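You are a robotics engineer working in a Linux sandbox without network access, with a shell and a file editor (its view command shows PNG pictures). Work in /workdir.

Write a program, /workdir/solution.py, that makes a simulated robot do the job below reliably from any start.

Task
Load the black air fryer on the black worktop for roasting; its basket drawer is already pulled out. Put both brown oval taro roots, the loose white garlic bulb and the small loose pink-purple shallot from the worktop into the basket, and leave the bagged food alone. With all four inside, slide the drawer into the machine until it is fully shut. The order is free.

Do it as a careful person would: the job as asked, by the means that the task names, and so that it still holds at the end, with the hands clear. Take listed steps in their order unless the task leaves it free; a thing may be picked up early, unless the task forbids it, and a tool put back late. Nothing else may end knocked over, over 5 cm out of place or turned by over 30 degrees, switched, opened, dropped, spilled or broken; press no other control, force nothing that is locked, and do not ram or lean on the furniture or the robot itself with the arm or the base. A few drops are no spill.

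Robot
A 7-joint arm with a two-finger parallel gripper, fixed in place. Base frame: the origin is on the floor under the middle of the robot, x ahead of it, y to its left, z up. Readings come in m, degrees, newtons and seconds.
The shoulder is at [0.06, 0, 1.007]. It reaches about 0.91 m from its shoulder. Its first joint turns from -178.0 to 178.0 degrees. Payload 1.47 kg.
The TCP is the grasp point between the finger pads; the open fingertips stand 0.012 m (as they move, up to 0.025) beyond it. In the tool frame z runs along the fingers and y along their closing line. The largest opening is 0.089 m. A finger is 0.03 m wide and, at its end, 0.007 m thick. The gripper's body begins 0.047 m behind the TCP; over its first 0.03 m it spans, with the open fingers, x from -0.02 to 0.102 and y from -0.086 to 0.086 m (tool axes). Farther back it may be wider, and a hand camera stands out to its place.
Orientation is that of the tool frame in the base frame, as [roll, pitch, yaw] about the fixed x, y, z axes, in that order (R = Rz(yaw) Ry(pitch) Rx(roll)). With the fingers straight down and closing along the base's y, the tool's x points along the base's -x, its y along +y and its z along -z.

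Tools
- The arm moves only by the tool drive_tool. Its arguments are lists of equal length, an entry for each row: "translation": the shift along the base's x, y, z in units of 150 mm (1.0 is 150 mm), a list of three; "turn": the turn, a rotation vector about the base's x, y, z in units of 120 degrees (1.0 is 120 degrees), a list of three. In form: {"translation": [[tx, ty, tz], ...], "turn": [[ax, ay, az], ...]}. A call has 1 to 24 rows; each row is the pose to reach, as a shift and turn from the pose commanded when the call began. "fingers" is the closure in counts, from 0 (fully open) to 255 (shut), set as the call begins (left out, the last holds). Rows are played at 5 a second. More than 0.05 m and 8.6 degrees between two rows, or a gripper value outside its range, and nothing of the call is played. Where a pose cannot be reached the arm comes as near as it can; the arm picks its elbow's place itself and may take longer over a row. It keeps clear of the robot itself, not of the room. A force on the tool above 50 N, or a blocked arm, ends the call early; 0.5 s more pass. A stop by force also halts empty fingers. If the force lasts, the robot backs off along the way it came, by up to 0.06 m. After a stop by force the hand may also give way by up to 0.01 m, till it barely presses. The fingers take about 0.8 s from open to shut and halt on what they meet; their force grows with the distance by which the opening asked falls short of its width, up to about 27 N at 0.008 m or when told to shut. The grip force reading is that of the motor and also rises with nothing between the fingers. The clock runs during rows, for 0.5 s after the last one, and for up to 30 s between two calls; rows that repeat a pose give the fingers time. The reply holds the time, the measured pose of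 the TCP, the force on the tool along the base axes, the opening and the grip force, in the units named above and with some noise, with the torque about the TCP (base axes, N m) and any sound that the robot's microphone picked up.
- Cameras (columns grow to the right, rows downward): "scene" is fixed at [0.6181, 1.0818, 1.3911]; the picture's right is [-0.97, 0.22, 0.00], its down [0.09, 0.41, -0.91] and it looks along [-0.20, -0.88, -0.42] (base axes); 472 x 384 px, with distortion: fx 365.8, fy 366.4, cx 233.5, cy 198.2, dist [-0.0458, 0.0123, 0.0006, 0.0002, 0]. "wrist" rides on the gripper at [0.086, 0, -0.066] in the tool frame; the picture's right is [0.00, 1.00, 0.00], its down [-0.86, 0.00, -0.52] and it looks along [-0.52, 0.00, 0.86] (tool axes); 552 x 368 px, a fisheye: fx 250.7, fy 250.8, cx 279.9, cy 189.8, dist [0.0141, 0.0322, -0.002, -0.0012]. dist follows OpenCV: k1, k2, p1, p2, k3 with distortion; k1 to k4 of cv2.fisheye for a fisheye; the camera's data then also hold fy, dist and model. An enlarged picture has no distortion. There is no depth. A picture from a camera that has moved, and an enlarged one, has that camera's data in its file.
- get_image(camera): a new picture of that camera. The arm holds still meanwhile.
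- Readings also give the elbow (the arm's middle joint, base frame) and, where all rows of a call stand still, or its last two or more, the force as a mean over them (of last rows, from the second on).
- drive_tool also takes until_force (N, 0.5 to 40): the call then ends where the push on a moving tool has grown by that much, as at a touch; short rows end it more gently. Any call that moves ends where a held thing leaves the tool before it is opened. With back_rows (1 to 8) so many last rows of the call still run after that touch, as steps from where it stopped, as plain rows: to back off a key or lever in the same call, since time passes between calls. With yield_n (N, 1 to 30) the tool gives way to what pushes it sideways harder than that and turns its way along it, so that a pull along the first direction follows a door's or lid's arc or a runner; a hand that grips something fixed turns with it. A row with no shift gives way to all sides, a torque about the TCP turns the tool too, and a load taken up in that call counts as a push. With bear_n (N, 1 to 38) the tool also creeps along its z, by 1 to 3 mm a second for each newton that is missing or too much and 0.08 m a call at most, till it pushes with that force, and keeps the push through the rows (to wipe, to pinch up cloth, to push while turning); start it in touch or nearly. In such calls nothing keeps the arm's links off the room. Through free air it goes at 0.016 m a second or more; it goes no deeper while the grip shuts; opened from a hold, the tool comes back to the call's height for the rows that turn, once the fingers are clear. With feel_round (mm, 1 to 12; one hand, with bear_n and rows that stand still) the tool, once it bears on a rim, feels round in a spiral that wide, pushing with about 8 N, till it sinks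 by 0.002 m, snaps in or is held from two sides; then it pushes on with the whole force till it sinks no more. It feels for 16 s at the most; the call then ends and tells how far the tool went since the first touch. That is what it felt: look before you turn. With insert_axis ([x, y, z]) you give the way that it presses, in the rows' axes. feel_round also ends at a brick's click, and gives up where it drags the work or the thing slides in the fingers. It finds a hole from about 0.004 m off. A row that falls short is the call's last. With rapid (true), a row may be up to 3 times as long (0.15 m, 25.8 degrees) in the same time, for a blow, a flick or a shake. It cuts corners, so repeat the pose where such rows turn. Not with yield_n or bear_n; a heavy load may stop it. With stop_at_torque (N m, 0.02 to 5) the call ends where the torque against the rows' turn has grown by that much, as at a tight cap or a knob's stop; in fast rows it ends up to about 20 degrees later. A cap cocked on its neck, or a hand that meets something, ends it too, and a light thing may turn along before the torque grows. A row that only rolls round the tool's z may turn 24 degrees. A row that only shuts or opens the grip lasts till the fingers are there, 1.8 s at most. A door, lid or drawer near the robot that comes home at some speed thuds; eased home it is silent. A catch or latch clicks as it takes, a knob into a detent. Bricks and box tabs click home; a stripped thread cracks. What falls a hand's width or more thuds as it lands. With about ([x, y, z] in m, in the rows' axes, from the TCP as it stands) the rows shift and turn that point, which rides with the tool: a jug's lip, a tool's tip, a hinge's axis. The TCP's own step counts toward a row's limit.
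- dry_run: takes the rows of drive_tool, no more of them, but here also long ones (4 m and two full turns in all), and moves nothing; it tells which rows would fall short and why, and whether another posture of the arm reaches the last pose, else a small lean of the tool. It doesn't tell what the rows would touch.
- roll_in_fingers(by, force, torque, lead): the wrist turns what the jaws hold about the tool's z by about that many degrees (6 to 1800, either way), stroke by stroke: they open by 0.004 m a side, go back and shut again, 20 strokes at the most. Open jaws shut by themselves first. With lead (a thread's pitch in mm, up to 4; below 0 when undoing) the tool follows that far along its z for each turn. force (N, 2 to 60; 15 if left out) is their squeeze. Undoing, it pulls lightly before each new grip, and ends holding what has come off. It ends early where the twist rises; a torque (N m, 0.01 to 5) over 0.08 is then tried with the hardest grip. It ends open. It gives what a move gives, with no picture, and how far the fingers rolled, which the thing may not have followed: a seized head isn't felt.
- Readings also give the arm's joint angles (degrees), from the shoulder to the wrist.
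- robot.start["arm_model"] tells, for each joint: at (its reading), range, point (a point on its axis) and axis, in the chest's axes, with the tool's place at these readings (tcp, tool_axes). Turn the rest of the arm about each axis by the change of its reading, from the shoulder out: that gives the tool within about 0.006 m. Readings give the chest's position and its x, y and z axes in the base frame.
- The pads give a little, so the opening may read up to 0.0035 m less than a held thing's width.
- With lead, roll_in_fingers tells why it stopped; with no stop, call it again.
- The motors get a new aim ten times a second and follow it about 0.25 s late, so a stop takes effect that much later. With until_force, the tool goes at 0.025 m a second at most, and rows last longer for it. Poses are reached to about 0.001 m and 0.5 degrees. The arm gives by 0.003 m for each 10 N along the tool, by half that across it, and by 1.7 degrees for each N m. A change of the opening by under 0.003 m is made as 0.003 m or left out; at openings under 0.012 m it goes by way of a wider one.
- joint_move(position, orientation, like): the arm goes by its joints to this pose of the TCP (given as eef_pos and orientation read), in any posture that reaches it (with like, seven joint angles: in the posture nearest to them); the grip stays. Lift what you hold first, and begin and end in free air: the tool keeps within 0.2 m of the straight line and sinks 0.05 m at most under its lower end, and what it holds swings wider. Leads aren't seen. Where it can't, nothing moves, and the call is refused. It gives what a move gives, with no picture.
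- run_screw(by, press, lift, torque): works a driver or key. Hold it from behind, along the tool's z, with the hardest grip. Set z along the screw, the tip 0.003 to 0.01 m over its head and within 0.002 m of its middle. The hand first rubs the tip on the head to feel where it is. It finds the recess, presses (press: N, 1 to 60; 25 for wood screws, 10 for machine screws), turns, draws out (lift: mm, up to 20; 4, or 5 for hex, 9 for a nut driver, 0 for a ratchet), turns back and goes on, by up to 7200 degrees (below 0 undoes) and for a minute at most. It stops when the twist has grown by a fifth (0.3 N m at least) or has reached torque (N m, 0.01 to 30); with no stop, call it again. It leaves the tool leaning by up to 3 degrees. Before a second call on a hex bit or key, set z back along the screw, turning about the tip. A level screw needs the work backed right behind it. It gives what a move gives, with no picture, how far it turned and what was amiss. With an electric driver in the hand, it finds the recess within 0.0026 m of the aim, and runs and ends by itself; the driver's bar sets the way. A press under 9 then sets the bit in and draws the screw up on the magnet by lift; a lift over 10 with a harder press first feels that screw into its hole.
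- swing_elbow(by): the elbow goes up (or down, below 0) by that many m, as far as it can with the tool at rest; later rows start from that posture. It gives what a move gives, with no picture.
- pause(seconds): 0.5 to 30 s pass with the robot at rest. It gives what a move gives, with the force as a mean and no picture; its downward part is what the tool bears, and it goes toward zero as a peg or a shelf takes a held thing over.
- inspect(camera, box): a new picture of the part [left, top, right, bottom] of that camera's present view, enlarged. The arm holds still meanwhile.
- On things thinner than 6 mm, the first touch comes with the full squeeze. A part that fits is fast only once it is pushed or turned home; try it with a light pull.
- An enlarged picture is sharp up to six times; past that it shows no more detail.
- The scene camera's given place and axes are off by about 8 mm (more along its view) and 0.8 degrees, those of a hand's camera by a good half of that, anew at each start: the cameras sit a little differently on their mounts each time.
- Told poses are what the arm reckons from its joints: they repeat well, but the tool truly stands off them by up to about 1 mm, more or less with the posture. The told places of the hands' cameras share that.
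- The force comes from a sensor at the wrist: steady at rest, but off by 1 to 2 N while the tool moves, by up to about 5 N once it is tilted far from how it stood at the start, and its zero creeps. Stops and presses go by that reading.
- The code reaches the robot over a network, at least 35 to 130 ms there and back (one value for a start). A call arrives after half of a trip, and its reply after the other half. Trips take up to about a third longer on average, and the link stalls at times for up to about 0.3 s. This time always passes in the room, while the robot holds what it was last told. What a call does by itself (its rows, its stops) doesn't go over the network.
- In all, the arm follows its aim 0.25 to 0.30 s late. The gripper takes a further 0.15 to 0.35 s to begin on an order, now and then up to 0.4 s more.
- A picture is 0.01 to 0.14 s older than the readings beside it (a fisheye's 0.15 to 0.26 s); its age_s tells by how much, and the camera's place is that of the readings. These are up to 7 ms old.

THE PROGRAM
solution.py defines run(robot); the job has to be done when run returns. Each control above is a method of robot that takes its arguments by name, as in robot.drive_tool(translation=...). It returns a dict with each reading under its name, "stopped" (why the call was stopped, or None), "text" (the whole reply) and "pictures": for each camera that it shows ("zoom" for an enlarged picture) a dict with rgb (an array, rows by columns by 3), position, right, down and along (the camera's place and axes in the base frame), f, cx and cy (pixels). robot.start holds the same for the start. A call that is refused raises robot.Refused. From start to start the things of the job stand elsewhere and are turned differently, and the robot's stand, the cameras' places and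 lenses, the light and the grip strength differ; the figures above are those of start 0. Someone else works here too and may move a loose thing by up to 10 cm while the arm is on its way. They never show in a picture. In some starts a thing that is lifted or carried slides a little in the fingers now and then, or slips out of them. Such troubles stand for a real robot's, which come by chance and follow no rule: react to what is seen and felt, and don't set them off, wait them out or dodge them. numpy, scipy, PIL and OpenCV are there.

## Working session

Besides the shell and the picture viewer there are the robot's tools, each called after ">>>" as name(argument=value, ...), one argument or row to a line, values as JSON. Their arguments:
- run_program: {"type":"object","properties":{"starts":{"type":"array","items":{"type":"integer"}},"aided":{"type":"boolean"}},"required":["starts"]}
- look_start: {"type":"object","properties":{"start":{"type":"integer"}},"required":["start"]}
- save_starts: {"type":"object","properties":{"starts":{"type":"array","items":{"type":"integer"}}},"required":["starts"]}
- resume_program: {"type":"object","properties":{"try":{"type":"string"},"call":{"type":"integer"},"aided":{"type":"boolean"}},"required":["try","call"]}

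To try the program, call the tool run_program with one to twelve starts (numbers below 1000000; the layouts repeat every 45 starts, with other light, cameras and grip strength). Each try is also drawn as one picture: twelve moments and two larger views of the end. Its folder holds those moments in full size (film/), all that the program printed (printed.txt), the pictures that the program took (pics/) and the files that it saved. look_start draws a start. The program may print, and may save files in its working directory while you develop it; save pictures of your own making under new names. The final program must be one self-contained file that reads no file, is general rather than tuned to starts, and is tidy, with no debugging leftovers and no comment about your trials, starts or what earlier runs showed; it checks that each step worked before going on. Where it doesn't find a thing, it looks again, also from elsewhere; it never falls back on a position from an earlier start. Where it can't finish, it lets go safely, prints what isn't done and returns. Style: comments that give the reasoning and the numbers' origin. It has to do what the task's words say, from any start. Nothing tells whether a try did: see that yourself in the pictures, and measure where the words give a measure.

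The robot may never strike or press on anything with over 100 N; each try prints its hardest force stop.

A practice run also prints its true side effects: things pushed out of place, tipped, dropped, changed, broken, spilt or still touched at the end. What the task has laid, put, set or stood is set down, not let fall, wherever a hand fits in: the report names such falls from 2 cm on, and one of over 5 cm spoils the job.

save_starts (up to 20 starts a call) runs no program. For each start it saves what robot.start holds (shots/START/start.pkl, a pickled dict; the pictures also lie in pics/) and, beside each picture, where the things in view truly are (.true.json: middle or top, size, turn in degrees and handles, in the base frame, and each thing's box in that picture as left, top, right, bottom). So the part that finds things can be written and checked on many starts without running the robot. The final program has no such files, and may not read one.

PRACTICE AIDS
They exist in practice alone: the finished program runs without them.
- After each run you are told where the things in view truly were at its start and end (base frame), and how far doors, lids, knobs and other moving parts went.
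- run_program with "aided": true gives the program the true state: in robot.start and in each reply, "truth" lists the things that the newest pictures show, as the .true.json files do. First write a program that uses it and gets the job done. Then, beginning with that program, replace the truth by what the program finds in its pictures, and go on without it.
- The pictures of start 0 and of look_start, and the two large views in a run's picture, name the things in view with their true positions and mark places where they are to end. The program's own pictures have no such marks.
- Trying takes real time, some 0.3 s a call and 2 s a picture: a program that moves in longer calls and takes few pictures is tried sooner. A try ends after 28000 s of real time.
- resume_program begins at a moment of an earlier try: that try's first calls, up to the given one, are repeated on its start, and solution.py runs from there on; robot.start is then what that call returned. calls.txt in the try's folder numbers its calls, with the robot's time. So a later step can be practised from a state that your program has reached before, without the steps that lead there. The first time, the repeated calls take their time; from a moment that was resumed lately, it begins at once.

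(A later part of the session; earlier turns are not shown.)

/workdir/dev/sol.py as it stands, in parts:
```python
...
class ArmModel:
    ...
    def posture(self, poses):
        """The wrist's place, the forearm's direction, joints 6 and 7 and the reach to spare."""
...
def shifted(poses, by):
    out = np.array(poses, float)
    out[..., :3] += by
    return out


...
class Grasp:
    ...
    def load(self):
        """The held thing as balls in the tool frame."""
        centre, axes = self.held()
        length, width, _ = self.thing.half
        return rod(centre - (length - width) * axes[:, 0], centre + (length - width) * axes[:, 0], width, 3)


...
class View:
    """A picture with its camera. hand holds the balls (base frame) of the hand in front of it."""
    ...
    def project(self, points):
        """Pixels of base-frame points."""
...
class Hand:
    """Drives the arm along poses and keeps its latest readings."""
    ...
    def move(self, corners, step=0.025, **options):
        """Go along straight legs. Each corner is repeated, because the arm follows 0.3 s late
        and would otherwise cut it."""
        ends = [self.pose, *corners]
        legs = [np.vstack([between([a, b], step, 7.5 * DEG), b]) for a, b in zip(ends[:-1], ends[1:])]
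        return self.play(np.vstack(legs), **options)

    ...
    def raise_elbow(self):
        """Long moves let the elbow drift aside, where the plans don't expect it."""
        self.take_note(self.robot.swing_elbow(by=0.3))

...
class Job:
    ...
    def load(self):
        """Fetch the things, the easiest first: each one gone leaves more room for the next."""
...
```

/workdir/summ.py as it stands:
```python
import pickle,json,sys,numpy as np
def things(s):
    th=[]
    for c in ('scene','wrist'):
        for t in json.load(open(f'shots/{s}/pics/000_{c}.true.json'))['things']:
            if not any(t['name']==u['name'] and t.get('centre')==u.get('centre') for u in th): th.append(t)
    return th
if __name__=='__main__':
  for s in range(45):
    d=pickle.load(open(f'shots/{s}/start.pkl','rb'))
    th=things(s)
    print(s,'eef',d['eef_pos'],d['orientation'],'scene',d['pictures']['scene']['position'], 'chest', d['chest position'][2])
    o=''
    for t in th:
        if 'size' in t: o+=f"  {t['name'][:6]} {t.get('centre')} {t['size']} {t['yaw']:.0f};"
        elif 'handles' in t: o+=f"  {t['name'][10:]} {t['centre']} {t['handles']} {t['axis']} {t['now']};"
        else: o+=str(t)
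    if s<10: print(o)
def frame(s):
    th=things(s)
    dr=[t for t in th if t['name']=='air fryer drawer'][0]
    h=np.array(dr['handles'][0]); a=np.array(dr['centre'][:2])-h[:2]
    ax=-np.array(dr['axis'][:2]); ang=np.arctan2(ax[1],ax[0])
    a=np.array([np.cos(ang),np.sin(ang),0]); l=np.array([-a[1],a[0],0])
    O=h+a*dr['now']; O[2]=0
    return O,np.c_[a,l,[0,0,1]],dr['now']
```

```bash
cd /workdir && cat dev/p6_hand.py dev/p7_job.py
```

```text
# ---------------------------------------------------------------------------------------------
# Moving
# ---------------------------------------------------------------------------------------------
SHIFT_UNIT, TURN_UNIT = 0.15, 120 * DEG
MOST_ROWS = 20          # of 8 degrees each: a call's turn then stays under half a turn


class Hand:
    """Drives the arm along poses and keeps its latest readings."""

    def __init__(self, robot):
        self.robot, self.arm = robot, ArmModel(robot.start)
        self.mount, self.sounds = np.zeros(6), ""
        self.take_note(robot.start)

    def take_note(self, reading):
        self.reading, self.gap = reading, reading["finger_gap"]
        axes = Rotation.from_euler("xyz", reading["orientation"], degrees=True).as_matrix()
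        lean = -axes[:2, 2] / np.sinc(np.arccos(np.clip(-axes[2, 2], -1, 1)) / np.pi)
        turn = axes.T @ tool_axes([0, 0, 0, *lean, 0])
        pose = np.r_[reading["eef_pos"], lean, np.arctan2(turn[1, 0], turn[0, 0])]
        self.pose = self.arm.unwound(pose, reading["joint angles"][6] * DEG)

    def play(self, rows, **options):
        """Play poses as rows, and keep what was heard. True if the hand got to the last one."""
        self.sounds = ""
        for part in np.array_split(rows, -(-len(rows) // MOST_ROWS)):
            turns = Rotation.from_matrix(tool_axes(part) @ tool_axes(self.pose).T).as_rotvec()
            self.take_note(self.robot.drive_tool(translation=((part[:, :3] - self.pose[:3]) / SHIFT_UNIT).tolist(),
                                                 turn=(turns / TURN_UNIT).tolist(), **options))
            self.sounds += self.reading.get("heard", "")
            miss = part[-1] - self.pose
            if self.reading["stopped"] or np.linalg.norm(miss[:3]) > 0.004 or np.linalg.norm(miss[3:]) > 3 * DEG:
                return False
        return True

    def move(self, corners, step=0.025, **options):
        """Go along straight legs. Each corner is repeated, because the arm follows 0.3 s late
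        and would otherwise cut it."""
        ends = [self.pose, *corners]
        legs = [np.vstack([between([a, b], step, 7.5 * DEG), b]) for a, b in zip(ends[:-1], ends[1:])]
        return self.play(np.vstack(legs), **options)

    def feel(self, corners, force):
        """Go slowly along straight legs, and stop where the push has grown by force (N). The
        last 20 mm go at 10 mm a second, because a stop takes a quarter of a second to act."""
        rows = between([self.pose, *corners], 0.001, 0.5 * DEG)[::-1]
        return self.play(np.vstack([rows[:20:2], rows[20::5]])[::-1], until_force=force)

    def grip(self, gap):
        self.play(self.pose[None], fingers=int(round(255 * np.clip(1 - gap / FULL_GAP, 0, 1))))

    def raise_elbow(self):
        """Long moves let the elbow drift aside, where the plans don't expect it."""
        self.take_note(self.robot.swing_elbow(by=0.3))

    def view(self, reply=None):
        """The wrist camera's view in a reply, or else a new one."""
        reply = reply or self.robot.get_image(camera="wrist")
        return View(reply["pictures"]["wrist"], np.column_stack(hand_balls(self.pose, self.gap)), self.mount)


# ---------------------------------------------------------------------------------------------
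# The job. Poses are given in the fryer's frame.
# ---------------------------------------------------------------------------------------------
# From here the handle shows against the black panel, and both dials between the fingers.
FRONT_VIEW = (-0.21, 0.10, 1.12, -33 * DEG, 0, 160 * DEG)
BASKET_VIEWS = [(-0.08, 0.02, 1.10, 0, 0, 140 * DEG), (-0.07, 0.00, 1.10, 0, 0, 80 * DEG)]
# The place looked at, the spin and the camera's distance. The first three look from three sides,
# which gives the camera's mount away; the others look into the corners.
WORKTOP_VIEWS = [((0.04, 0.33, 0.84), 160 * DEG, 0.34), ((0.04, 0.36, 0.84), 80 * DEG, 0.28),
                 ((0.04, 0.33, 0.84), -20 * DEG, 0.28), ((0.08, 0.18, 0.84), 130 * DEG, 0.24),
                 ((0.08, 0.56, 0.84), 180 * DEG, 0.26), ((0.16, 0.36, 0.84), 180 * DEG, 0.24)]
# At this spin the camera and the hand's wide side stay clear of the housing.
DRAWER_SPIN = 130 * DEG
FRYER_MATCH = 0.17      # the fryer's edges give 0.24 or more
TOUCH = 4               # N; the reading is off by up to 2 N while the hand moves
EMPTY_GAP = 0.012       # half the smallest thing's width
MOST_FETCHES = 14


class Job:
    def __init__(self, robot):
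        self.hand = Hand(robot)
        self.world = None
        self.doubt = 0.025      # how far off the world may be known
        self.grasp = None       # by which a thing is held
        self.failed = []        # grasp poses that didn't work

    # ----- Getting about and looking -----
    def local(self, pose):
        return self.hand.arm.pose(self.world.fryer, pose)

    def go(self, goal):
        """Go to a pose in the open, feeling the way where it is tight. True on arrival."""
        load, skip = (self.grasp.load(), self.grasp.thing) if self.grasp else (None, None)
        route, room = plan_route(self.world, self.hand.pose, goal, self.hand.gap, load, skip)
        if room > self.doubt:
            return self.hand.move(route)
        return self.hand.feel(route, 2 * TOUCH)     # turning the hand shifts the force reading

    def view_from(self, pose):
        self.go(pose)
        self.hand.raise_elbow()
        return self.hand.view()

    def worktop_view(self, target, spin, distance):
        room = self.world.room
        return self.view_from(plan_view(self.world, room.to_base(target), room.yaw + spin, distance))

    def note(self, view):
        self.world.things = things_after(self.world, view)

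    def believe(self, fit):
        self.world = World(self.hand.arm, Frame(*fit[:3]), Frame(*fit[:3]), min(fit[3], TRAVEL))

    def find_fryer(self):
        """Its fit, and the view from the front that bears it out."""
        robot = self.hand.robot
        views = [View(robot.start["pictures"]["scene"]), self.hand.view(robot.start)]
        fit = rough_fit(views)
        for _ in range(5):
            self.believe(fit)
            front = self.view_from(self.local(FRONT_VIEW))
            close, match = refit(fit, [front], contrast, (0.03, 0.015, 0.008, 0.004))
            if match < FRYER_MATCH:
                views += [front, View(robot.get_image(camera="scene")["pictures"]["scene"])]
                fit = rough_fit(views)
            elif np.linalg.norm(close[:2] - fit[:2]) > 0.03:
                fit = close
            else:
                return close, front
        raise Unfinished("the air fryer wasn't found")

    def survey(self):
        fit, front = self.find_fryer()
        self.believe(fit)
        above = self.view_from(self.local(BASKET_VIEWS[0]))
        tops = [self.worktop_view(*view) for view in WORKTOP_VIEWS[:3]]
        views = [front, above, *tops]
        self.hand.mount = measure_mount(self.world, views)
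        for view in views:
            view.remount(self.hand.mount)
        fit, _ = refit(fit, [front], contrast, (0.008, 0.004))
        fit, _ = refit(fit, [front, above], sharpness, (0.004, 0.002, 0.001))
        self.believe(fit)
        self.world.room = fit_room(self.world.fryer, tops[1:])
        self.set_opening(fit[3])
        self.doubt = 0.005
        for view in views[1:]:
            self.note(view)

    def look_round(self):
        """Look over the worktop, and from further places for as long as a thing is missing."""
        for view in WORKTOP_VIEWS:
            self.note(self.worktop_view(*view))
            if not self.world.lacking(self.world.things):
                return
        self.look_into_basket()

    def look_into_basket(self):
        for pose in BASKET_VIEWS:
            view = self.view_from(self.local(pose))
            if pose is BASKET_VIEWS[0]:
                self.set_opening(measure_opening(self.world, view))
            self.note(view)
            if not self.world.lacking(self.world.things):
                return

    # ----- The drawer -----
    def set_opening(self, opening, at_stop=False):
        """The panel's place is seen better than the housing's. So where the drawer is at its
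        stop, or seems to be beyond it, it is the housing that is taken to be off."""
        self.world.opening = TRAVEL if at_stop else min(opening, TRAVEL)
        x, y, _ = self.world.fryer.to_base((self.world.opening - opening, 0, 0))
        self.world.fryer = Frame(x, y, self.world.fryer.yaw)

    def draw_out(self):
        """Hook the shut fingers behind the panel's top and draw the drawer to its stop."""
        def behind(opening, z):     # the fingers touch the panel when the TCP is 16 mm behind it
            return self.local((PANEL_BACK + 0.016 - opening, 0, z, 0, 0, DRAWER_SPIN))

        clear = self.world.opening - 0.014
        self.hand.grip(0)
        if self.go(behind(clear, 1.06)) and self.hand.feel([behind(clear, PANEL_Z[1])], TOUCH):
            for force in (TOUCH, 3 * TOUCH):
                self.hand.feel([behind(TRAVEL + 0.015, PANEL_Z[1])], force)
                reached = PANEL_BACK + 0.016 - self.world.fryer.from_base(self.hand.pose[:3])[0]
                if reached > TRAVEL - 0.012:
                    break
            self.world.opening = min(reached, TRAVEL)
            self.hand.move([behind(reached - 0.012, PANEL_Z[1]), behind(reached - 0.012, 1.06)], 0.012)
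        self.hand.grip(FULL_GAP)
        opening = measure_opening(self.world, self.view_from(self.local(BASKET_VIEWS[0])))
        self.set_opening(opening, opening > TRAVEL - 0.012)

    def push_home(self):
        """Push the handle's bar with the shut fingers. True if the drawer ran against its end."""
        def before(opening, lean):  # the fingers touch the bar when the TCP is 26 mm before its middle
            return self.local((-0.026 - opening, 0, HANDLE_Z + 0.005, -lean, 0, DRAWER_SPIN))

        # Near the housing the wrist leans back, away from the dials.
        opening, lean = self.world.opening, 15 * DEG
        first = before(opening + 0.02, np.interp(opening, (0.05, TRAVEL), (lean, 0)))
        self.hand.grip(0)
        if not self.go(first):
            return False
        # A catch may take up to 40 N. Push only as hard as it takes to hear it click.
        clicked = False
        for force in (12, 25, 38):
            on_the_way = [before(0.05, lean)] if opening > 0.06 else []
            self.hand.feel([*on_the_way, before(-0.018, lean)], force)
            clicked = clicked or "click" in self.hand.sounds
            opening = -0.026 - self.world.fryer.from_base(self.hand.pose[:3])[0]
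            if clicked and opening < 0.012:
                break
        stopped = bool(self.hand.reading["stopped"])
        self.world.opening = max(opening, 0)
        self.hand.move([before(opening + 0.05, lean)], 0.012)
        return stopped and opening < 0.012

    def shut(self):
        self.world.things = []      # they go with the drawer
        for _ in range(3):
            home = self.push_home()
            self.hand.grip(FULL_GAP)
            self.world.opening = max(measure_opening(self.world, self.view_from(self.local(FRONT_VIEW))), 0)
            if home and self.world.opening < 0.015:
                return
        raise Unfinished("the drawer doesn't stay shut")

    # ----- The things -----
    def aim(self, grasp):
        """Go to just before a grasp and mend it by a look from there. None if the thing has gone."""
        for _ in range(3):
            self.hand.grip(grasp.open_gap)
            self.note(self.view_from(grasp.hover))
            thing = next((thing for thing in self.world.loose() if thing.same_as(grasp.thing)), None)
            if thing is None:
                return None
            mended = plan_grasp(self.world, thing, self.failed, grasp)
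            if mended.room < min(grasp.room, 0.005):
                mended = max(mended, plan_grasp(self.world, thing, self.failed), key=lambda plan: plan.score)
            if np.linalg.norm(mended.hover[:3] - self.hand.pose[:3]) < 0.035:
                return mended
            grasp = mended
        return None

    def take(self, grasp):
        """Pick a thing up. True if it is held, clear of the worktop."""
        grasp = self.aim(grasp)
        if grasp is None or grasp.room < LEAST_ROOM:
            return False
        self.hand.grip(grasp.open_gap)
        if not self.go(grasp.hover):
            self.failed.append(grasp.pose)
            return False
        self.hand.feel([grasp.pose], TOUCH)
        if np.linalg.norm(self.hand.pose[:3] - grasp.pose[:3]) < 0.004:
            self.hand.grip(0)
            if max(grasp.width - 0.014, EMPTY_GAP) < self.hand.gap < grasp.width + 0.010:
                self.grasp = replace(grasp, pose=self.hand.pose, width=self.hand.gap + 0.002)
                self.hand.move([grasp.hover], 0.012)
                return self.holds()
            self.hand.grip(grasp.open_gap)
        self.failed.append(grasp.pose)
        self.hand.move([grasp.hover], 0.012)
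        return False

    def holds(self):
        """Whether the thing is still in the fingers. If it isn't, where it lies is unknown."""
        if self.hand.reading["stopped"]:
            self.hand.grip(0)       # a thing that slips ends the call before the fingers have closed up
        if self.hand.gap < EMPTY_GAP:
            print(f"The {self.grasp.thing.kind} slipped out of the fingers.")
            self.forget()
        return self.grasp is not None

    def forget(self):
        self.world.things = [thing for thing in self.world.things if thing is not self.grasp.thing]
        self.grasp = None

    def set_down(self, over, pose, open_gap):
        """Lower the held thing till it touches, and let it go there. True if it is out of the hand."""
        arrived = self.go(over)
        if not self.holds():
            return True
        if not arrived:
            return False
        self.hand.feel([pose, shifted(pose, (0, 0, -0.01))], TOUCH - 1)
        # It may have slid a little in the fingers; a touch higher up is on something else.
        if self.holds() and self.hand.pose[2] < pose[2] + 0.018:
            self.hand.grip(open_gap)
            self.forget()
        self.hand.move([over], 0.015)
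        return self.grasp is None or not self.holds()

    def put_in_basket(self):
        for _ in range(3):
            placing = plan_placing(self.world, self.grasp, self.failed)
            if placing.room < LEAST_ROOM:
                break
            if self.set_down(placing.over, placing.pose, placing.open_gap):
                return
            self.failed.append(placing.pose)
        self.put_back()

    def put_back(self):
        if not self.set_down(self.grasp.hover, self.grasp.pose, self.grasp.open_gap):
            raise Unfinished(f"the {self.grasp.thing.kind} can't be set down")

    def load(self):
        """Fetch the things, the easiest first: each one gone leaves more room for the next."""
        for _ in range(MOST_FETCHES):
            if self.world.opening < TRAVEL - 0.01:
                self.draw_out()
            self.look_round()
            if not self.world.loose():
                break
            grasps = [plan_grasp(self.world, thing, self.failed) for thing in self.world.loose()]
            grasp = max(grasps, key=lambda plan: plan.score)
            if grasp.room < LEAST_ROOM:
                break
            held = self.take(grasp)
            if held:
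                self.put_in_basket()
            self.hand.grip(FULL_GAP)
            if held:
                self.look_into_basket()
                if not self.outside():
                    return
        if self.outside():
            raise Unfinished("not in the basket: " + ", ".join(self.outside()) + "; the drawer is left open")

    def outside(self):
        return self.world.lacking([thing for thing in self.world.things if self.world.in_basket(thing.centre)])


def run(robot):
    job = Job(robot)
    try:
        job.survey()
        job.load()
        job.shut()
        print("Done: the four things are in the basket and the drawer is shut.")
    except (Unfinished, robot.Refused) as trouble:
        print(f"Not done: {trouble}")
```

```bash
cd /workdir && cat dev/p3_see.py dev/p4_find.py dev/p5_things.py dev/debug.py dev/common.py
```

```text
# ---------------------------------------------------------------------------------------------
# Pictures
# ---------------------------------------------------------------------------------------------
class View:
    """A picture with its camera. hand holds the balls (base frame) of the hand in front of it."""

    def __init__(self, picture, hand=np.zeros((0, 4)), mount=np.zeros(6)):
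        self.picture, self.rgb, self.hand = picture, picture["rgb"], hand
        self.focal = np.array([picture["f"], picture.get("fy", picture["f"])])
        self.middle = np.array([picture["cx"], picture["cy"]])
        self.fisheye = picture.get("model") == "fisheye"
        self.dist = np.array(picture["dist"], float)
        self.remount(mount)

    def remount(self, mount):
        """Correct the told place by the mount's error: a shift and a turn in the camera's axes."""
        told = np.c_[self.picture["right"], self.picture["down"], self.picture["along"]]
        self.position = self.picture["position"] + told @ mount[:3]
        self.axes = told @ Rotation.from_rotvec(mount[3:]).as_matrix()

    def project(self, points):
        """Pixels of base-frame points."""
        x, y, z = np.moveaxis((points - self.position) @ self.axes, -1, 0)
        across = np.hypot(x, y) + 1e-9
        angle = np.arctan2(across, z)
        if self.fisheye:
            radius, terms = angle, self.dist
        else:       # the tangential terms move a pixel by less than the mount's error does
            radius, terms = np.tan(np.minimum(angle, 1.0)), self.dist[[0, 1, 4]]
        scale = radius * np.polyval(np.r_[terms[::-1], 1], radius ** 2) / across
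        return np.stack([x * scale, y * scale], -1) * self.focal + self.middle

    def rays(self, pixels):
        """Base-frame directions of the wrist camera's pixels."""
        flat = (np.asarray(pixels, float) - self.middle) / self.focal
        radius = np.linalg.norm(flat, axis=-1, keepdims=True) + 1e-9
        angle = radius
        for _ in range(6):
            angle = radius / np.polyval(np.r_[self.dist[::-1], 1], angle ** 2)
        return np.concatenate([flat / radius * np.sin(angle), np.cos(angle)], -1) @ self.axes.T

    def on_level(self, pixels, z):
        rays = self.rays(pixels)
        return self.position + rays * (z - self.position[2]) / np.minimum(rays[..., 2:], -1e-3)

    def sample(self, image, points):
        """An image's values where points show, and 0 outside the picture."""
        pixels = self.project(points).astype(np.float32)
        rows = pixels.reshape(len(pixels), -1, 2)
        return cv2.remap(image, rows, None, cv2.INTER_LINEAR).reshape(pixels.shape[:-1] + image.shape[2:])

    def pixels(self):
        return np.dstack(np.indices(self.rgb.shape[:2])[::-1])

    def open_view(self):
        """1 where the picture shows the room, 0 on the hand and the fisheye's black corners."""
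        mask = np.float32(np.linalg.norm((self.pixels - self.middle) / self.focal, axis=-1) < 1.08)
        for *centre, radius in self.hand:
            offset = centre - self.position
            if offset @ self.axes[:, 2] > 0.02:
                size = self.focal[0] * (radius + 0.004) / np.linalg.norm(offset)
                cv2.circle(mask, np.int32(self.project(np.array(centre))), int(size), 0, -1)
        return mask

    def log_colour(self):
        """In logarithms an edge's step doesn't depend on the light. The offset quiets the grain."""
        return np.log(cv2.GaussianBlur(self.rgb.astype(np.float32), (0, 0), 0.8) + 12)

    def grey(self):
        return self.log_colour.max(2)

    def tone(self):
        """From -1 on black things to 1 on the light ones, whatever the exposure; 0 where hidden."""
        dark, light = np.percentile(self.grey[self.open_view > 0], (12, 80))
        return np.float32(np.clip(4 * (self.grey - dark) / (light - dark) - 2, -1, 1) * self.open_view)


# ---------------------------------------------------------------------------------------------
# Finding the fryer. A "fit" is its frame (x, y, yaw) and how far the drawer stands out.
# ---------------------------------------------------------------------------------------------
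BLACK_POINTS = np.vstack([
    grid((0.08, 0.16, 0.24, 0.32), (-0.12, 0, 0.12), (0.96, 1.06, 1.17)),       # in the housing
    grid((-0.10, -0.04, 0.02), (-0.10, 0, 0.10), (0.87, 0.94)),                 # in the basket
    grid((-0.05, -0.01, 0.03), np.linspace(0.18, 0.54, 7), [WORKTOP_Z])])
LIGHT_POINTS = np.vstack([
    grid([-0.08], np.linspace(0.25, 0.65, 9), (0.62, 0.74)),                    # cabinet's front
    grid((0.00, 0.04, 0.08), (-0.26, -0.32), (0.98, 1.02)),                     # rice cooker
    grid((0.14, 0.18, 0.22), (0.45, 0.51), (0.98, 1.03)),                       # bag of crackers
    grid((0.12, 0.22, 0.32), (-0.1, 0.1), [1.29]),                              # air over the fryer
    grid([-0.25], (-0.1, 0, 0.1), (0.93, 1.00))])                               # air before the drawer


def placed(fits, points, slides=0):
    """Base-frame places of fryer-frame points for each fit; those that slide go with the drawer."""
    x, y, yaw, opening = fits.T[..., None]
    a, left, z = points.T
    a = a - opening * slides
    cosine, sine = np.cos(yaw), np.sin(yaw)
    return np.stack([x + cosine * a - sine * left, y + sine * a + cosine * left, z + 0 * x], -1)


def climb(score, fit, spread, rounds, count=150):
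    """The best fit near a given one, by sampling round the best of the last samples."""
    rng = np.random.default_rng(0)
    spread = np.diag(np.square(spread))
    for _ in range(rounds):
        fits = rng.multivariate_normal(fit, spread, count)
        best = fits[np.argsort(-score(fits))[:count // 8]]
        spread = 0.3 * spread + 0.7 * (best - fit).T @ (best - fit) / len(best)
        fit = best.mean(0)
    return fit, score(fit[None])[0]


def rough_fit(views):
    """Where the fryer's black bulk and its light surroundings match the pictures best."""
    points = np.vstack([BLACK_POINTS, LIGHT_POINTS])
    weights = np.r_[np.full(len(BLACK_POINTS), -1 / len(BLACK_POINTS)),
                    np.full(len(LIGHT_POINTS), 1 / len(LIGHT_POINTS))] / (2 * len(views))
    tones = [cv2.GaussianBlur(view.tone, (0, 0), 3) for view in views]

    def score(fits):
        at = placed(fits, points)
        return sum(view.sample(tone, at) @ weights for view, tone in zip(views, tones))

    # Any bearing, with the drawer facing the robot and within its reach.
    a, left, yaw = grid(np.arange(0.3, 0.8, 0.04), np.arange(-0.4, 0.45, 0.04), np.arange(-180, 180, 6) * DEG).T
    fits = np.c_[a * np.cos(yaw) - left * np.sin(yaw), a * np.sin(yaw) + left * np.cos(yaw), yaw, TRAVEL + 0 * a]
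    scores = np.concatenate([score(part) for part in np.array_split(fits, 20)])
    return max((climb(score, fit, (0.03, 0.03, 4 * DEG, 0), 8) for fit in fits[np.argsort(-scores)[:4]]),
               key=lambda found: found[1])[0]


def outline(eye, low, high, radius, spacing):
    """Points and outward normals on the outline of a box with rounded edges, seen from eye."""
    low, high = np.add(low, radius), np.subtract(high, radius)
    found = []
    for axis, corner in itertools.product(range(3), grid((-1, 1), (-1, 1))):
        outward, length = np.insert(corner, axis, 0), high[axis] - low[axis]
        count = int(length / spacing)
        points = np.tile(np.where(outward > 0, high, low), (count, 1))
        points[:, axis] += length * (np.arange(count) + 0.5) / max(count, 1)
        sight = points - eye
        normals = unit(np.cross(sight, np.eye(3)[axis]))
        normals *= np.sign(normals @ outward)[:, None]
        found.append(np.c_[points + radius * normals, normals][(normals * outward).min(1) >= 0])
    return np.vstack(found)


def fryer_marks(view, fit):
    """Rows of a point on an edge, the way to its lighter side, and 1 if it goes with the drawer:
    the black front panel, the steel handle before it, and the two grey dials."""
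    eye = Frame(*fit[:3]).from_base(view.position) + (fit[3], 0, 0)
    panel = outline(eye, *DRAWER_BOXES[0], 0.006, 0.006)
    bars = [((0, -0.045), (0, 0.045))] + [((0.01, left), (0.03, left)) for left in (-HANDLE_HALF, HANDLE_HALF)]
    handle = np.vstack([outline(eye, np.r_[a, HANDLE_Z] - HANDLE_RADIUS, np.r_[b, HANDLE_Z] + HANDLE_RADIUS,
                                HANDLE_RADIUS, 0.004) for a, b in bars])
    angles = np.arange(24) * 15 * DEG
    spokes = np.c_[0 * angles, np.cos(angles), np.sin(angles)]
    dials = np.vstack([np.c_[(DIAL_FACE, left, DIAL_Z) + DIAL_RADIUS * spokes, spokes]
                       for left in (-DIAL_LEFT, DIAL_LEFT)])
    return np.vstack([np.c_[rows[:, :3], lighter * rows[:, 3:], np.full(len(rows), slides)]
                      for rows, lighter, slides in ((panel, 1, 1), (handle, -1, 1), (dials, -1, 0))])


def beside(view, image, fits, marks, out):
    return view.sample(image, placed(fits, marks[:, :3] + out * marks[:, 3:6], marks[:, 6]))


def contrast(view, fits, marks, reach):
    """For each fit, how much lighter the marks' light side is than the other. It draws from far."""
    return sum(np.sign(share) * beside(view, view.tone, fits, marks, share * reach).mean(1)
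               for share in (-1, -0.6, -0.25, 0.25, 0.6, 1)) / 6


def sharpness(view, fits, marks, reach):
    """For each fit, how much of an edge lies right on the marks, black on black included."""
    reach = max(reach / 2, 0.0012)      # about a pixel
    step = beside(view, view.grey, fits, marks, reach) - beside(view, view.grey, fits, marks, -reach)
    return (np.tanh(2 * np.abs(step)) * beside(view, view.open_view, fits[:1], marks, 0)).mean(1)


def refit(fit, views, measure, doubts):
    """Move a fit onto the edges that the views show, in ever smaller steps; and its score."""
    for doubt in doubts:
        marks = [fryer_marks(view, fit) for view in views]
        fit, score = climb(lambda fits: sum(measure(view, fits, rows, doubt) for view, rows in zip(views, marks)),
                           fit, (doubt, doubt, 2 * doubt, min(doubt, 0.015)), 6, 200)
    return fit, score


def fit_room(fryer, views):
    """The fryer's frame, turned and shifted to the worktop's edge, which views from over the
    worktop show against the light floor."""
    marks = grid([WORKTOP_EDGE], np.linspace(0.18, 0.55, 60), [WORKTOP_Z], [-1], [0], [0], [0])
    shifts, turns = grid(np.arange(-0.02, 0.02, 0.001), np.arange(-4, 4, 0.2) * DEG).T
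    fits = np.c_[fryer.to_base(shifts[:, None] * (1, 0, 0))[:, :2], fryer.yaw + turns, 0 * turns]
    return Frame(*fits[np.argmax(sum(contrast(view, fits, marks, 0.003) for view in views)), :3])


def measure_opening(world, view):
    """How far the drawer stands out. Highlights run beside its edges, so it takes a clearly
    better match to believe that it has moved."""
    fits = grid([world.fryer.x], [world.fryer.y], [world.fryer.yaw], np.arange(-0.02, TRAVEL + 0.02, 0.001))
    parts = np.array_split(fits, 24)        # the outline changes as the drawer moves
    scores = [sharpness(view, part, fryer_marks(view, part.mean(0)), 0.004) for part in parts]
    return fits[np.argmax(np.concatenate(scores) - np.minimum(4 * np.abs(fits[:, 3] - world.opening), 0.06)), 3]


# ---------------------------------------------------------------------------------------------
# Finding the loose things
# ---------------------------------------------------------------------------------------------
# Logarithms of red over green and of green over blue, which shade doesn't change and the
# cameras' colour casts shift by 0.05; and the least red of a lit face. The worktop has about 35.
COLOURS = {"taro root": (0.24, 0.35, 70), "garlic bulb": (0.07, 0.08, 120), "shallot": (0.54, 0.13, 85)}

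# Of its outline a thing in full view matches 0.8 or more, and a look-alike such as a label 0.5 at most.
WHOLE_MATCH, SURE_MATCH, PART_MATCH = 0.8, 0.58, 0.25


def likeness(view, kind):
    """From 0 to 1 for each pixel: how like that kind's colour it is."""
    *ratios, lit = COLOURS[kind]
    rgb = cv2.GaussianBlur(view.rgb.astype(np.float32), (0, 0), 0.7) + 2
    off = np.linalg.norm(-np.diff(np.log(rgb)) - ratios, axis=-1)
    return np.float32(np.clip(2 - off / 0.13, 0, 1) * np.clip(2 * rgb[..., 0] / lit - 1, 0, 1) * view.open_view)


def rims(view, fits, half, z):
    """Outlines of ellipsoids at (x, y, heading) as the camera sees them: centres and spokes."""
    centres = np.c_[fits[:, :2], np.full(len(fits), z)]
    shapes = Rotation.from_rotvec(fits[:, 2:] * (0, 0, 1)).as_matrix() * half      # of a unit ball
    sight = unit(np.linalg.solve(shapes, (centres - view.position)[..., None])[..., 0])
    across = unit(np.cross(sight, (1, 0, 0)))
    angles = np.arange(36)[:, None] * 10 * DEG
    ring = np.cos(angles) * across[:, None] + np.sin(angles) * np.cross(sight, across)[:, None]
    return centres[:, None], ring @ shapes.transpose(0, 2, 1)


def fit_thing(view, image, kind, place):
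    """The thing whose outline best follows the edge of its colour near a place; and the share
    of that outline which is like it inside and unlike it outside."""
    half = np.array(HALF_SIZE[kind])

    def score(fits):
        centres, spokes = rims(view, fits, half, place[2])
        inside, outside = (sum(view.sample(image, centres + scale * spokes) for scale in scales)
                           for scales in ((0.6, 0.75, 0.9), (1.1, 1.2, 1.3)))
        return (inside - outside).mean(1) / 3

    trials = np.c_[np.tile(place[:2], (12, 1)), np.arange(12) * 15 * DEG]
    fit, match = climb(score, trials[np.argmax(score(trials))], (0.005, 0.005, 20 * DEG), 6, 64)
    # Shade takes the colour from one side, so centre the outline on the steepest step all round.
    centres, spokes = rims(view, fit[None], half, place[2])
    scales = np.linspace(0.8, 1.35, 34)
    profiles = view.sample(view.log_colour, centres + scales[:, None, None] * spokes)
    edge = scales[np.linalg.norm(np.gradient(profiles, axis=0), axis=-1).argmax(0)]
    shift = 2 * ndimage.median_filter(edge, 5, mode="wrap") @ spokes[0] / len(edge)
    return Thing(kind, view.on_level(view.project(centres[0, 0] + shift), place[2]), fit[2]), match


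def resting_place(world, view, pixel, kind):
    """Where a thing that shows at this pixel lies, or None if the pixel shows clutter or floor."""
    height = HALF_SIZE[kind][2]
    place = view.on_level(pixel, BASKET_FLOOR + height)
    if not world.in_basket(place):
        place = view.on_level(pixel, WORKTOP_Z + height)
        if not world.on_worktop(place):
            return None
    # The clutter's shapes are generous, so a line of sight may graze them.
    return place if world.sight(view.position, place) > -0.004 else None


def find_things(world, view):
    """The loose things that a view shows, each with its match, the best first."""
    found = []
    for kind, half in HALF_SIZE.items():
        # Try the middles of those patches of its colour which are about as wide as the kind is.
        image = likeness(view, kind)
        depth = cv2.distanceTransform(np.uint8(image > 0.5), cv2.DIST_L2, 5)
        peaks = (depth >= 3) & (depth == ndimage.maximum_filter(depth, 9))
        pixels, depth = view.pixels[peaks], depth[peaks]
        ranges = np.linalg.norm(view.on_level(pixels, WORKTOP_Z + half[2]) - view.position, axis=-1)
        for size, pixel in sorted(zip(depth * ranges / view.focal[0] / half[1], pixels), key=lambda p: -p[0]):
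            place = resting_place(world, view, pixel, kind) if 0.35 < size < 1.6 else None
            if place is not None and not any(thing.same_as(Thing(kind, place)) for thing, _ in found):
                found.append(fit_thing(view, image, kind, place))
    return sorted(found, key=lambda entry: -entry[1])


def in_sight(world, view, thing):
    """Whether a view would show a thing that lies where it is believed to."""
    centres, spokes = rims(view, np.r_[thing.centre[:2], thing.heading][None], thing.half, thing.centre[2])
    line = np.linspace(view.position, thing.centre, 48)
    others = replace(world, things=[other for other in world.things if not other.same_as(thing)])
    return view.sample(view.open_view, centres + spokes).mean() > 0.9 and others.distance(line).min() > 0.008


def things_after(world, view):
    """What is known of the things after a view. Someone may have moved any of them."""
    found, shown, hidden = find_things(world, view), [], []
    for thing in world.things:
        seen, match = next((entry for entry in found if entry[0].same_as(thing)), (None, 0))
        if match > PART_MATCH:
            # A part of an outline tells that a thing is still there, but hardly just where.
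            whole = match > WHOLE_MATCH or match > SURE_MATCH and in_sight(world, view, seen)
            shown.append(seen if whole else thing)
        elif not in_sight(world, view, thing):
            hidden.append(thing)
    known = []
    for thing in shown + [seen for seen, match in found if match > SURE_MATCH] + hidden:
        if thing.kind in world.lacking(known) and not any(thing.same_as(other) for other in known):
            known.append(thing)
    return known


def measure_mount(world, views):
    """How the wrist camera truly sits: so that views from all sides agree on where things lie."""
    things, sightings = [], []
    for view in views:
        for seen, match in find_things(world, view):
            if match > WHOLE_MATCH:
                if not any(thing.same_as(seen) for thing in things):
                    things.append(seen)
                index = next(k for k, thing in enumerate(things) if thing.same_as(seen))
                sightings.append((view, index, view.project(seen.centre)))
    # The mount is told to about 5 mm and half a degree; an outline's middle shows to half a pixel.
    doubt = np.r_[0.004, 0.004, 0.007, np.full(3, 0.5 * DEG), np.full(2 * len(things), 0.03)]

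    def misses(guess):
        mount, shifts = np.split(guess * doubt, [6])
        for view in views:
            view.remount(mount)
        pixels = [view.project(things[k].centre + (*shifts[2 * k:2 * k + 2], 0)) - pixel
                  for view, k, pixel in sightings]
        return np.r_[guess, np.ravel(pixels) / 0.5]

    return (optimize.least_squares(misses, np.zeros(len(doubt)), loss="soft_l1").x * doubt)[:6]




# ===== practice only =====
import pickle as _pk, time as _tm
np.set_printoptions(suppress=True, precision=1, linewidth=250)
_LOG = []; _J = []
def _p(*a):
    print(f"[{_J[0].hand.reading['t']:.0f}]" if _J else '', *a, file=open('debug.txt', 'a'))
def _loc(p):
    w = _J[0].world
    if w is None: return p[:3] * 1000
    q = w.fryer.from_base(p[:3]) * 1000
    return q if len(p) == 3 else np.r_[q, np.array(p[3:5]) @ w.fryer.axes()[:2, :2] / DEG, (p[5] - w.fryer.yaw) / DEG].round(0)
def _wrap(cls, name, after):
    f = getattr(cls, name)
    def g(*a, **k):
        r = f(*a, **k); after(r, *a, **k); return r
    setattr(cls, name, g)
_wrap(Job, '__init__', lambda r, s, robot: (_J.clear(), _J.append(s), _LOG.clear()))
def _play(r, h, rows, **o):
    if not r and h.reading is not None:
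        rd = h.reading
        _p('  short', o, 'at', _loc(h.pose), 'goal', _loc(rows[-1]), 'F', rd['force'], 'gap', rd['finger_gap'], (rd['stopped'] or '').split(';')[0].replace('the force on the tool changed by as much as was asked','touch'), h.sounds, [k for k in rd if 'reach' in k])
    elif h.sounds: _p('  heard', h.sounds, _loc(h.pose))
_wrap(Hand, 'play', _play)
_wrap(Hand, 'view', lambda v, h, reply=None: _LOG.append(dict(t=h.reading['t'], picture=v.picture, hand=v.hand, pose=h.pose, mount=h.mount, gap=h.gap, world=_w(), truth=h.reading.get('truth'))))
def _w():
    w = _J[0].world if _J else None
    return w and dict(fryer=(w.fryer.x, w.fryer.y, w.fryer.yaw), room=(w.room.x, w.room.y, w.room.yaw), opening=w.opening, things=[(t.kind, t.centre, t.heading) for t in w.things])
def _things(w): return ' '.join(f"{t.kind[0]}{'B' if w.in_basket(t.centre) else ''}({t.centre[0]*1000:.0f},{t.centre[1]*1000:.0f})" for t in w.things)
_wrap(Job, 'note', lambda r, j, v: _p(f'  view{len(_LOG)-1}', _things(j.world), f'open {j.world.opening:.3f}'))
_wrap(Job, 'survey', lambda r, j: _p('survey', np.r_[j.world.fryer.x * 1000, j.world.fryer.y * 1000, j.world.fryer.yaw / DEG], 'room', np.r_[j.world.room.x * 1000, j.world.room.y * 1000, j.world.room.yaw / DEG], round(j.world.opening, 3), 'mount', j.hand.mount[:3] * 1000, j.hand.mount[3:] / DEG))
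_wrap(Job, 'aim', lambda g, j, g0: _p('aim', g0.thing.kind, f'room0 {g0.room*1000:.0f}', g and f'room {g.room*1000:.0f} width {g.width*1000:.0f} pose {_loc(g.pose)} moved {(g.thing.centre-g0.thing.centre)[:2]*1000}'))
_wrap(Job, 'take', lambda r, j, g: _p('take', r, 'gap', j.hand.gap))
_wrap(Job, 'set_down', lambda r, j, over, pose, gap: _p('set_down', r, _loc(pose)))
_wrap(Job, 'draw_out', lambda r, j: _p('draw_out', j.world.opening, np.r_[j.world.fryer.x * 1000, j.world.fryer.y * 1000]))
_wrap(Job, 'push_home', lambda r, j: _p('push_home', r, j.world.opening))
_wrap(Job, 'shut', lambda r, j: _p('shut', j.world.opening))
_plan_route = plan_route
def plan_route(*a, **k):
    r = _plan_route(*a, **k)
    if r[1] < _J[0].doubt: _p(f'  tight route {r[1]*1000:.0f} to', _loc(a[2]))
    return r
_run = run
def run(robot):
    try: _run(robot)
    finally:
        _p('end'); _pk.dump(_LOG, open('log.pkl', 'wb'))
import sys,time,pickle,json; sys.path.insert(0,'/workdir/dev'); sys.path.insert(0,'/workdir')
import os,glob
os.chdir('/workdir')
src=''.join(open(f).read() for f in sorted(glob.glob('/workdir/dev/p[0-9]_*.py')))
open('/workdir/dev/sol.py','w').write(src)
from sol import *
from summ import things,frame
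def world_of(s):
    d=pickle.load(open(f'/workdir/shots/{s}/start.pkl','rb'))
    O,F,now=frame(s); fr=Frame(O[0],O[1],np.arctan2(F[1,0],F[0,0]))
    room=Frame(O[0],O[1],round(fr.yaw/(np.pi/4))*np.pi/4)
    th=[Thing(t['name'],np.array(t['centre']),t['yaw']*DEG) for t in things(s) if t['name'] in WANTED]
    return World(ArmModel(d),fr,room,0.2,th),d
```

```bash
cd /workdir && ls runs/011_start76 runs/011_start76/film; python - <<'E'
import pickle,glob
f=glob.glob('shots/*/start.pkl')[0]
s=pickle.load(open(f,'rb'))
print(f, s['arm_model'])
print(s['joint angles'])
E
cat dev/fk.py; grep -n -i -B3 -A3 "blocked" runs/011_start76/debug.txt | cut -c1-260 | head -60
```

```text
runs/011_start76:
calls.txt
debug.txt
film
film.png
log.pkl
pics
printed.txt
solution.py

runs/011_start76/film:
00_0s.png
01_17s.png
02_38s.png
03_56s.png
04_78s.png
05_100s.png
06_129s.png
07_153s.png
08_184s.png
09_219s.png
10_262s.png
11_307s.png
shots/3/start.pkl {'at': [71.92, -23.79, -27.71, 72.52, -13.87, 128.12, -142.32], 'range': [[-175.0, 175.0], [-116.0, 118.0], [-175.0, 175.0], [-3.0, 181.0], [-175.0, 175.0], [-95.0, 178.0], [-175.0, 175.0]], 'point': [[0.06, 0.0, 0.0], [0.06, 0.0, 0.0], [0.0233, -0.1124, 0.2681], [0.0597, -0.0795, 0.2869], [0.248, 0.0425, 0.557], [0.248, 0.0425, 0.557], [0.3081, 0.0887, 0.4598]], 'axis': [[0.0, 0.0, 1.0], [-0.9506, 0.3103, 0.0], [-0.1252, -0.3835, 0.915], [-0.7096, 0.6792, 0.1876], [0.6238, 0.4817, 0.6155], [-0.6103, 0.7922, -0.0014], [-0.0009, -0.0024, -1.0]], 'slides': [False, False, False, False, False, False, False], 'tcp': [0.308, 0.0883, 0.31], 'tool_axes': [[-1.0, 0.0011, 0.0009], [0.0011, 1.0, -0.0024], [-0.0009, -0.0024, -1.0]]}
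[71.9, -23.8, -27.7, 72.5, -13.9, 128.1, -142.3]
from common import *
import re
def fk(d,q):
    m=d['arm_model']; P=np.array(m['point'],float); A=np.array(m['axis'],float); T=np.array(m['tcp'],float); X=np.array(m['tool_axes'],float)
    for i in range(7):
        R=Rotation.from_rotvec(A[i]*(q[i]-m['at'][i])*DEG).as_matrix(); o=P[i].copy()
        P[i+1:]=(P[i+1:]-o)@R.T+o; A[i+1:]=A[i+1:]@R.T; T=(T-o)@R.T+o; X=X@R.T
    c=np.array(d['chest position']); return P+c,T+c,X
def swivel(P):
    ax=unit(P[5]-P[1]); e=P[3]-P[1]; e=e-ax*(e@ax); up=unit(np.array([0,0,1])-ax[2]*ax)
    return np.degrees(np.arctan2(e@np.cross(up,ax),e@up))
if __name__=='__main__':
  np.set_printoptions(suppress=True,precision=2)
  for s in (0,1,8,22,23,41):
    w,d=world_of(s); print(s,'start',d['joint angles'],swivel(fk(d,d['joint angles'])[0]).round())
    for l in open(f'runs/008_start{s}/printed.txt'):
        q=eval(re.findall(r'\[[^\]]*\]',l)[1]); P,T,X=fk(d,q)
        print('  ',l.split()[0],'swivel',swivel(P).round(),'elbow',w.fryer.from_base(P[3]),'wrist',w.fryer.from_base(P[5]),'j7',q[6])
14-[88]   tight route -0 to [ -80.   20. 1100.    0.    0.  140.]
15-[96]   view9 g(564,307) t(477,255) sB(492,53) t(533,591) open 0.200
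16-[101]   view10 g(563,306) t(478,252) t(531,594) sB(492,53) open 0.200
17:[106]   short {} at [ 59. 227. 921.  -4.   7. 138.] goal [ 60. 226. 919.  -4.   7. 138.] F [0.0, -0.6, 0.1] gap 0.064 stopped in row 11: the arm was blocked  []
18-[107]   view11 g(566,306) t(480,252) t(531,594) sB(492,53) open 0.200
19-[107] aim garlic bulb room0 16 room 16 width 46 pose [ 67. 217. 850.  -4.   7. 138.] moved [2.6 0.4]
20-[110]   short {'until_force': 4} at [ 60. 227. 910.  -4.   8. 138.] goal [ 67. 217. 850.  -4.   7. 138.] F [0.3, -0.7, 0.5] gap 0.064 stopped in row 4: touch  []
--
23-[117]   view12 g(564,306) t(478,252) t(531,594) sB(492,53) open 0.200
24-[125]   view13 g(564,305) t(478,252) t(531,594) sB(492,53) open 0.200
25-[125] aim garlic bulb room0 16 room 16 width 46 pose [ 65. 215. 851.  -4.   8.  67.] moved [ 0.3 -1.1]
26:[129]   short {'until_force': 4} at [ 62. 223. 899.  -3.   7.  67.] goal [ 65. 215. 851.  -4.   8.  67.] F [0.3, -0.5, 0.1] gap 0.064 stopped in row 6: the arm was blocked  []
27-[130] take False gap 0.064
28-[136]   view14 g(564,306) t(478,252) t(531,594) sB(492,53) open 0.200
29-[142]   view15 t(478,252) t(533,593) g(564,306) sB(492,53) open 0.200
```

```bash
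cd /workdir && cut -c1-200 runs/011_start76/calls.txt | sed -n 40,80p; ls shots
```

```text
40 77.9 s drive_tool
41 81.6 s drive_tool
42 82.4 s drive_tool
43 83.8 s drive_tool
44 86.7 s drive_tool
45 88.5 s drive_tool
46 91.9 s drive_tool
47 95.1 s drive_tool
48 96.4 s swing_elbow
49 96.4 s get_image
50 100.3 s drive_tool
51 101.2 s swing_elbow
52 101.2 s get_image
53 103.2 s drive_tool
54 106.1 s drive_tool
55 107.0 s swing_elbow
56 107.0 s get_image
57 108.0 s drive_tool
58 109.0 s drive_tool
59 110.4 s drive_tool
60 111.4 s drive_tool
61 112.8 s drive_tool
62 115.7 s drive_tool
63 116.6 s swing_elbow
64 116.6 s get_image
65 118.5 s drive_tool
66 121.4 s drive_tool
67 124.0 s drive_tool
68 124.9 s swing_elbow
69 125.0 s get_image
70 126.0 s drive_tool
71 127.0 s drive_tool
72 128.8 s drive_tool
73 130.1 s drive_tool
74 131.5 s drive_tool
75 135.4 s drive_tool
76 136.3 s swing_elbow
77 136.4 s get_image
78 138.1 s drive_tool
79 141.0 s drive_tool
80 141.8 s swing_elbow
0
1
10
11
12
13
14
15
16
17
18
19
2
20
21
22
23
24
25
26
27
28
29
3
30
31
32
33
34
35
36
37
38
39
4
40
41
42
43
44
5
6
7
8
9
```

View /workdir/runs/011_start76/film/06_129s.png

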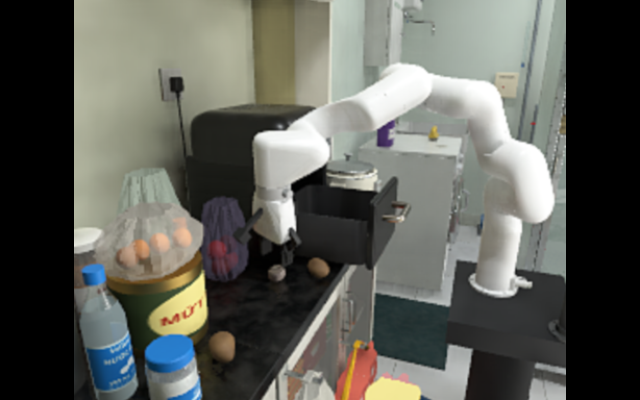

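```bash
cd /workdir && cp solution.py dev/solution_011.py && python dev/common.py && cat dev/sol.py > solution.py && cat >> solution.py <<'E'


import pickle
def run(robot):
    hand = Hand(robot); log=[]
    def shot():
        v = View(robot.start["pictures"]["scene"]) if "scene" in robot.start["pictures"] else None
        if v is None: v = View(robot.get_image(camera="scene")["pictures"]["scene"])
        wrist = hand.arm.posture(hand.pose)[0]
        c = v.project(wrist); h = 0.24*366/np.linalg.norm(wrist-v.position)
        box=[int(max(c[0]-h,0)),int(max(c[1]-h*.8,0)),int(min(c[0]+h,471)),int(min(c[1]+h*.8,383))]
        r = robot.inspect(camera="scene", box=box)
        log.append(dict(pic=r["pictures"]["zoom"], q=hand.reading["joint angles"], pose=hand.pose, start={k:robot.start[k] for k in ("arm_model","chest position","chest axes")}))
        print(hand.reading["joint angles"], hand.pose)
    shot()
    p = shifted(hand.pose,(0,0,0.1)); hand.move([p]); 
    p = np.r_[0.33,0.40,1.05,0,0,p[5]]; hand.move([p]); hand.raise_elbow(); shot()
    p = np.r_[0.17,0.50,0.95,0,0,p[5]]; hand.move([p]); hand.raise_elbow(); shot()
    p = np.r_[0.0,0.50,0.95,0,0,p[5]+0.3]; hand.move([p]); hand.raise_elbow(); shot()
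    p = np.r_[0.17,0.55,1.1,0.1,-0.9,p[5]]; hand.move([p]); hand.raise_elbow(); shot()
    p = np.r_[0.17,0.55,1.0,-0.6,0.0,p[5]]; hand.move([p]); hand.raise_elbow(); shot()
    pickle.dump(log,open("wr.pkl","wb"))
E
python -c "
import json;print(json.load(open('/workdir/runs/011_start76/pics/000_scene.json')))" ; ls runs/011_start76/pics | head -5; sed -n 1,6p runs/011_start76/debug.txt
```

```text
{'position': [0.1588, 1.1032, 1.314], 'right': [-0.9409, -0.3386, 0.0], 'down': [-0.1091, 0.3031, -0.9467], 'along': [0.3205, -0.8908, -0.3221], 'f': 399.7, 'cx': 233.5, 'cy': 198.2, 'fy': 400.3, 'dist': [-0.0458, 0.0123, 0.0006, 0.0002, 0], 'model': 'radial', 'age_s': 0.041}
000_scene.json
000_scene.png
000_wrist.json
000_wrist.png
003_wrist.json
[22]   view5 g(563,307) t(477,253) open 0.187
[22]   view5 g(564,306) t(478,253) t(531,594) s(451,524) open 0.187
[22]   view5 g(564,306) t(477,253) t(531,594) s(450,523) open 0.187
[22]   view5 g(563,307) t(480,253) t(532,594) s(451,524) open 0.187
[22] survey [498.5  90.5   0.5] room [499.5  90.5  -0.5] 0.187 mount [ 3.7 -1.2  0.8] [ 0.2  0.  -0.1]
[40]   short {'until_force': 4} at [-119.    0. 1005.   -0.    0.  130.] goal [-134.   -0. 1005.    0.    0.  130.] F [1.2, 0.4, -0.3] gap 0.0 stopped in row 9: touch  []
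```

>>> resume_program(
  try="011_start76",
  call=72,
)

```text
start 76: the program ran to its end; ended at 149 s after 23 calls; force stops 0; side effects: none; picture: runs/012_start76/film.png
truly, at the start (base frame, m): taro root middle [0.477, 0.253, 0.841], turned 149.0 degrees; air fryer basket top [0.503, 0.09, 0.848], turned -90.0 degrees; taro root middle [0.528, 0.594, 0.841], turned 138.0 degrees; garlic bulb middle [0.562, 0.307, 0.837], turned -25.0 degrees; shallot middle [0.448, 0.525, 0.833], turned 110.0 degrees; air fryer drawer middle [0.421, 0.09, 0.911], slid to 0.1875 (shut 0.0, open 0.2); air fryer timer dial middle [0.537, 0.038, 1.103], turned to 0.0 degrees (shut 0.0, open 240.0); air fryer heat dial middle [0.537, 0.142, 1.103], turned to 0.0 degrees (shut 0.0, open 230.0); market bag middle [0.494, 0.217, 1.665], turned -90.0 degrees; rice cooker lid middle [0.545, -0.212, 1.004], turned -90.0 degrees
truly, at the end (base frame, m): taro root middle [0.477, 0.253, 0.841], turned 149.0 degrees; taro root middle [0.528, 0.594, 0.841], turned 138.0 degrees; garlic bulb middle [0.562, 0.307, 0.837], turned -25.0 degrees; air fryer drawer middle [0.41, 0.094, 0.911], slid to 0.2 (shut 0.0, open 0.2); rice sack middle [0.241, 0.54, 0.597], turned -90.0 degrees; salt jar middle [0.53, 0.72, 0.875], turned -76.0 degrees
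truly, parts that move: air fryer drawer slides from 0 (shut) to 200 (open) mm: 187.5 at the start, 187.5 to 200 on the way, 200 at the end; air fryer timer dial turns from 0 (shut) to 240 (open) degrees: 0 at the start, 0 to 0 on the way, 0 at the end; air fryer heat dial turns from 0 (shut) to 230 (open) degrees: 0 at the start, 0 to 0 on the way, 0 at the end; rice cooker lever slides from 0 (shut) to 16 (open) mm: -0 at the start, -0 to -0 on the way, -0 at the end
[38.6, 27.7, -4.5, 91.0, -6.7, 63.0, -29.5] [ 0.5594      0.3142      0.8989     -0.05665802  0.13004842  1.172666  ]
[49.1, 0.6, 7.1, 102.6, -0.3, 76.9, -11.0] [ 0.33        0.3998      1.0498     -0.00254674  0.00295719  1.17460963]
[60.2, 9.2, 18.3, 109.2, -3.1, 61.8, 12.5] [ 0.1704      0.5003      0.9495      0.00187321 -0.00456732  1.17461268]
[69.8, 8.3, 28.6, 110.9, -4.6, 62.0, 16.1] [-3.00000000e-04  4.99800000e-01  9.50200000e-01 -1.56001895e-03
  1.91276924e-03  1.46956875e+00]
[75.1, -11.6, 2.7, 128.0, 48.8, 19.7, -46.5] [ 0.1702      0.5506      1.1002      0.09638329 -0.89760723  1.47075671]
[69.9, 17.2, 25.5, 96.3, -43.0, 76.0, 23.9] [ 0.1699      0.5493      1.0004     -0.59759585 -0.00270867  1.47284296]
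```

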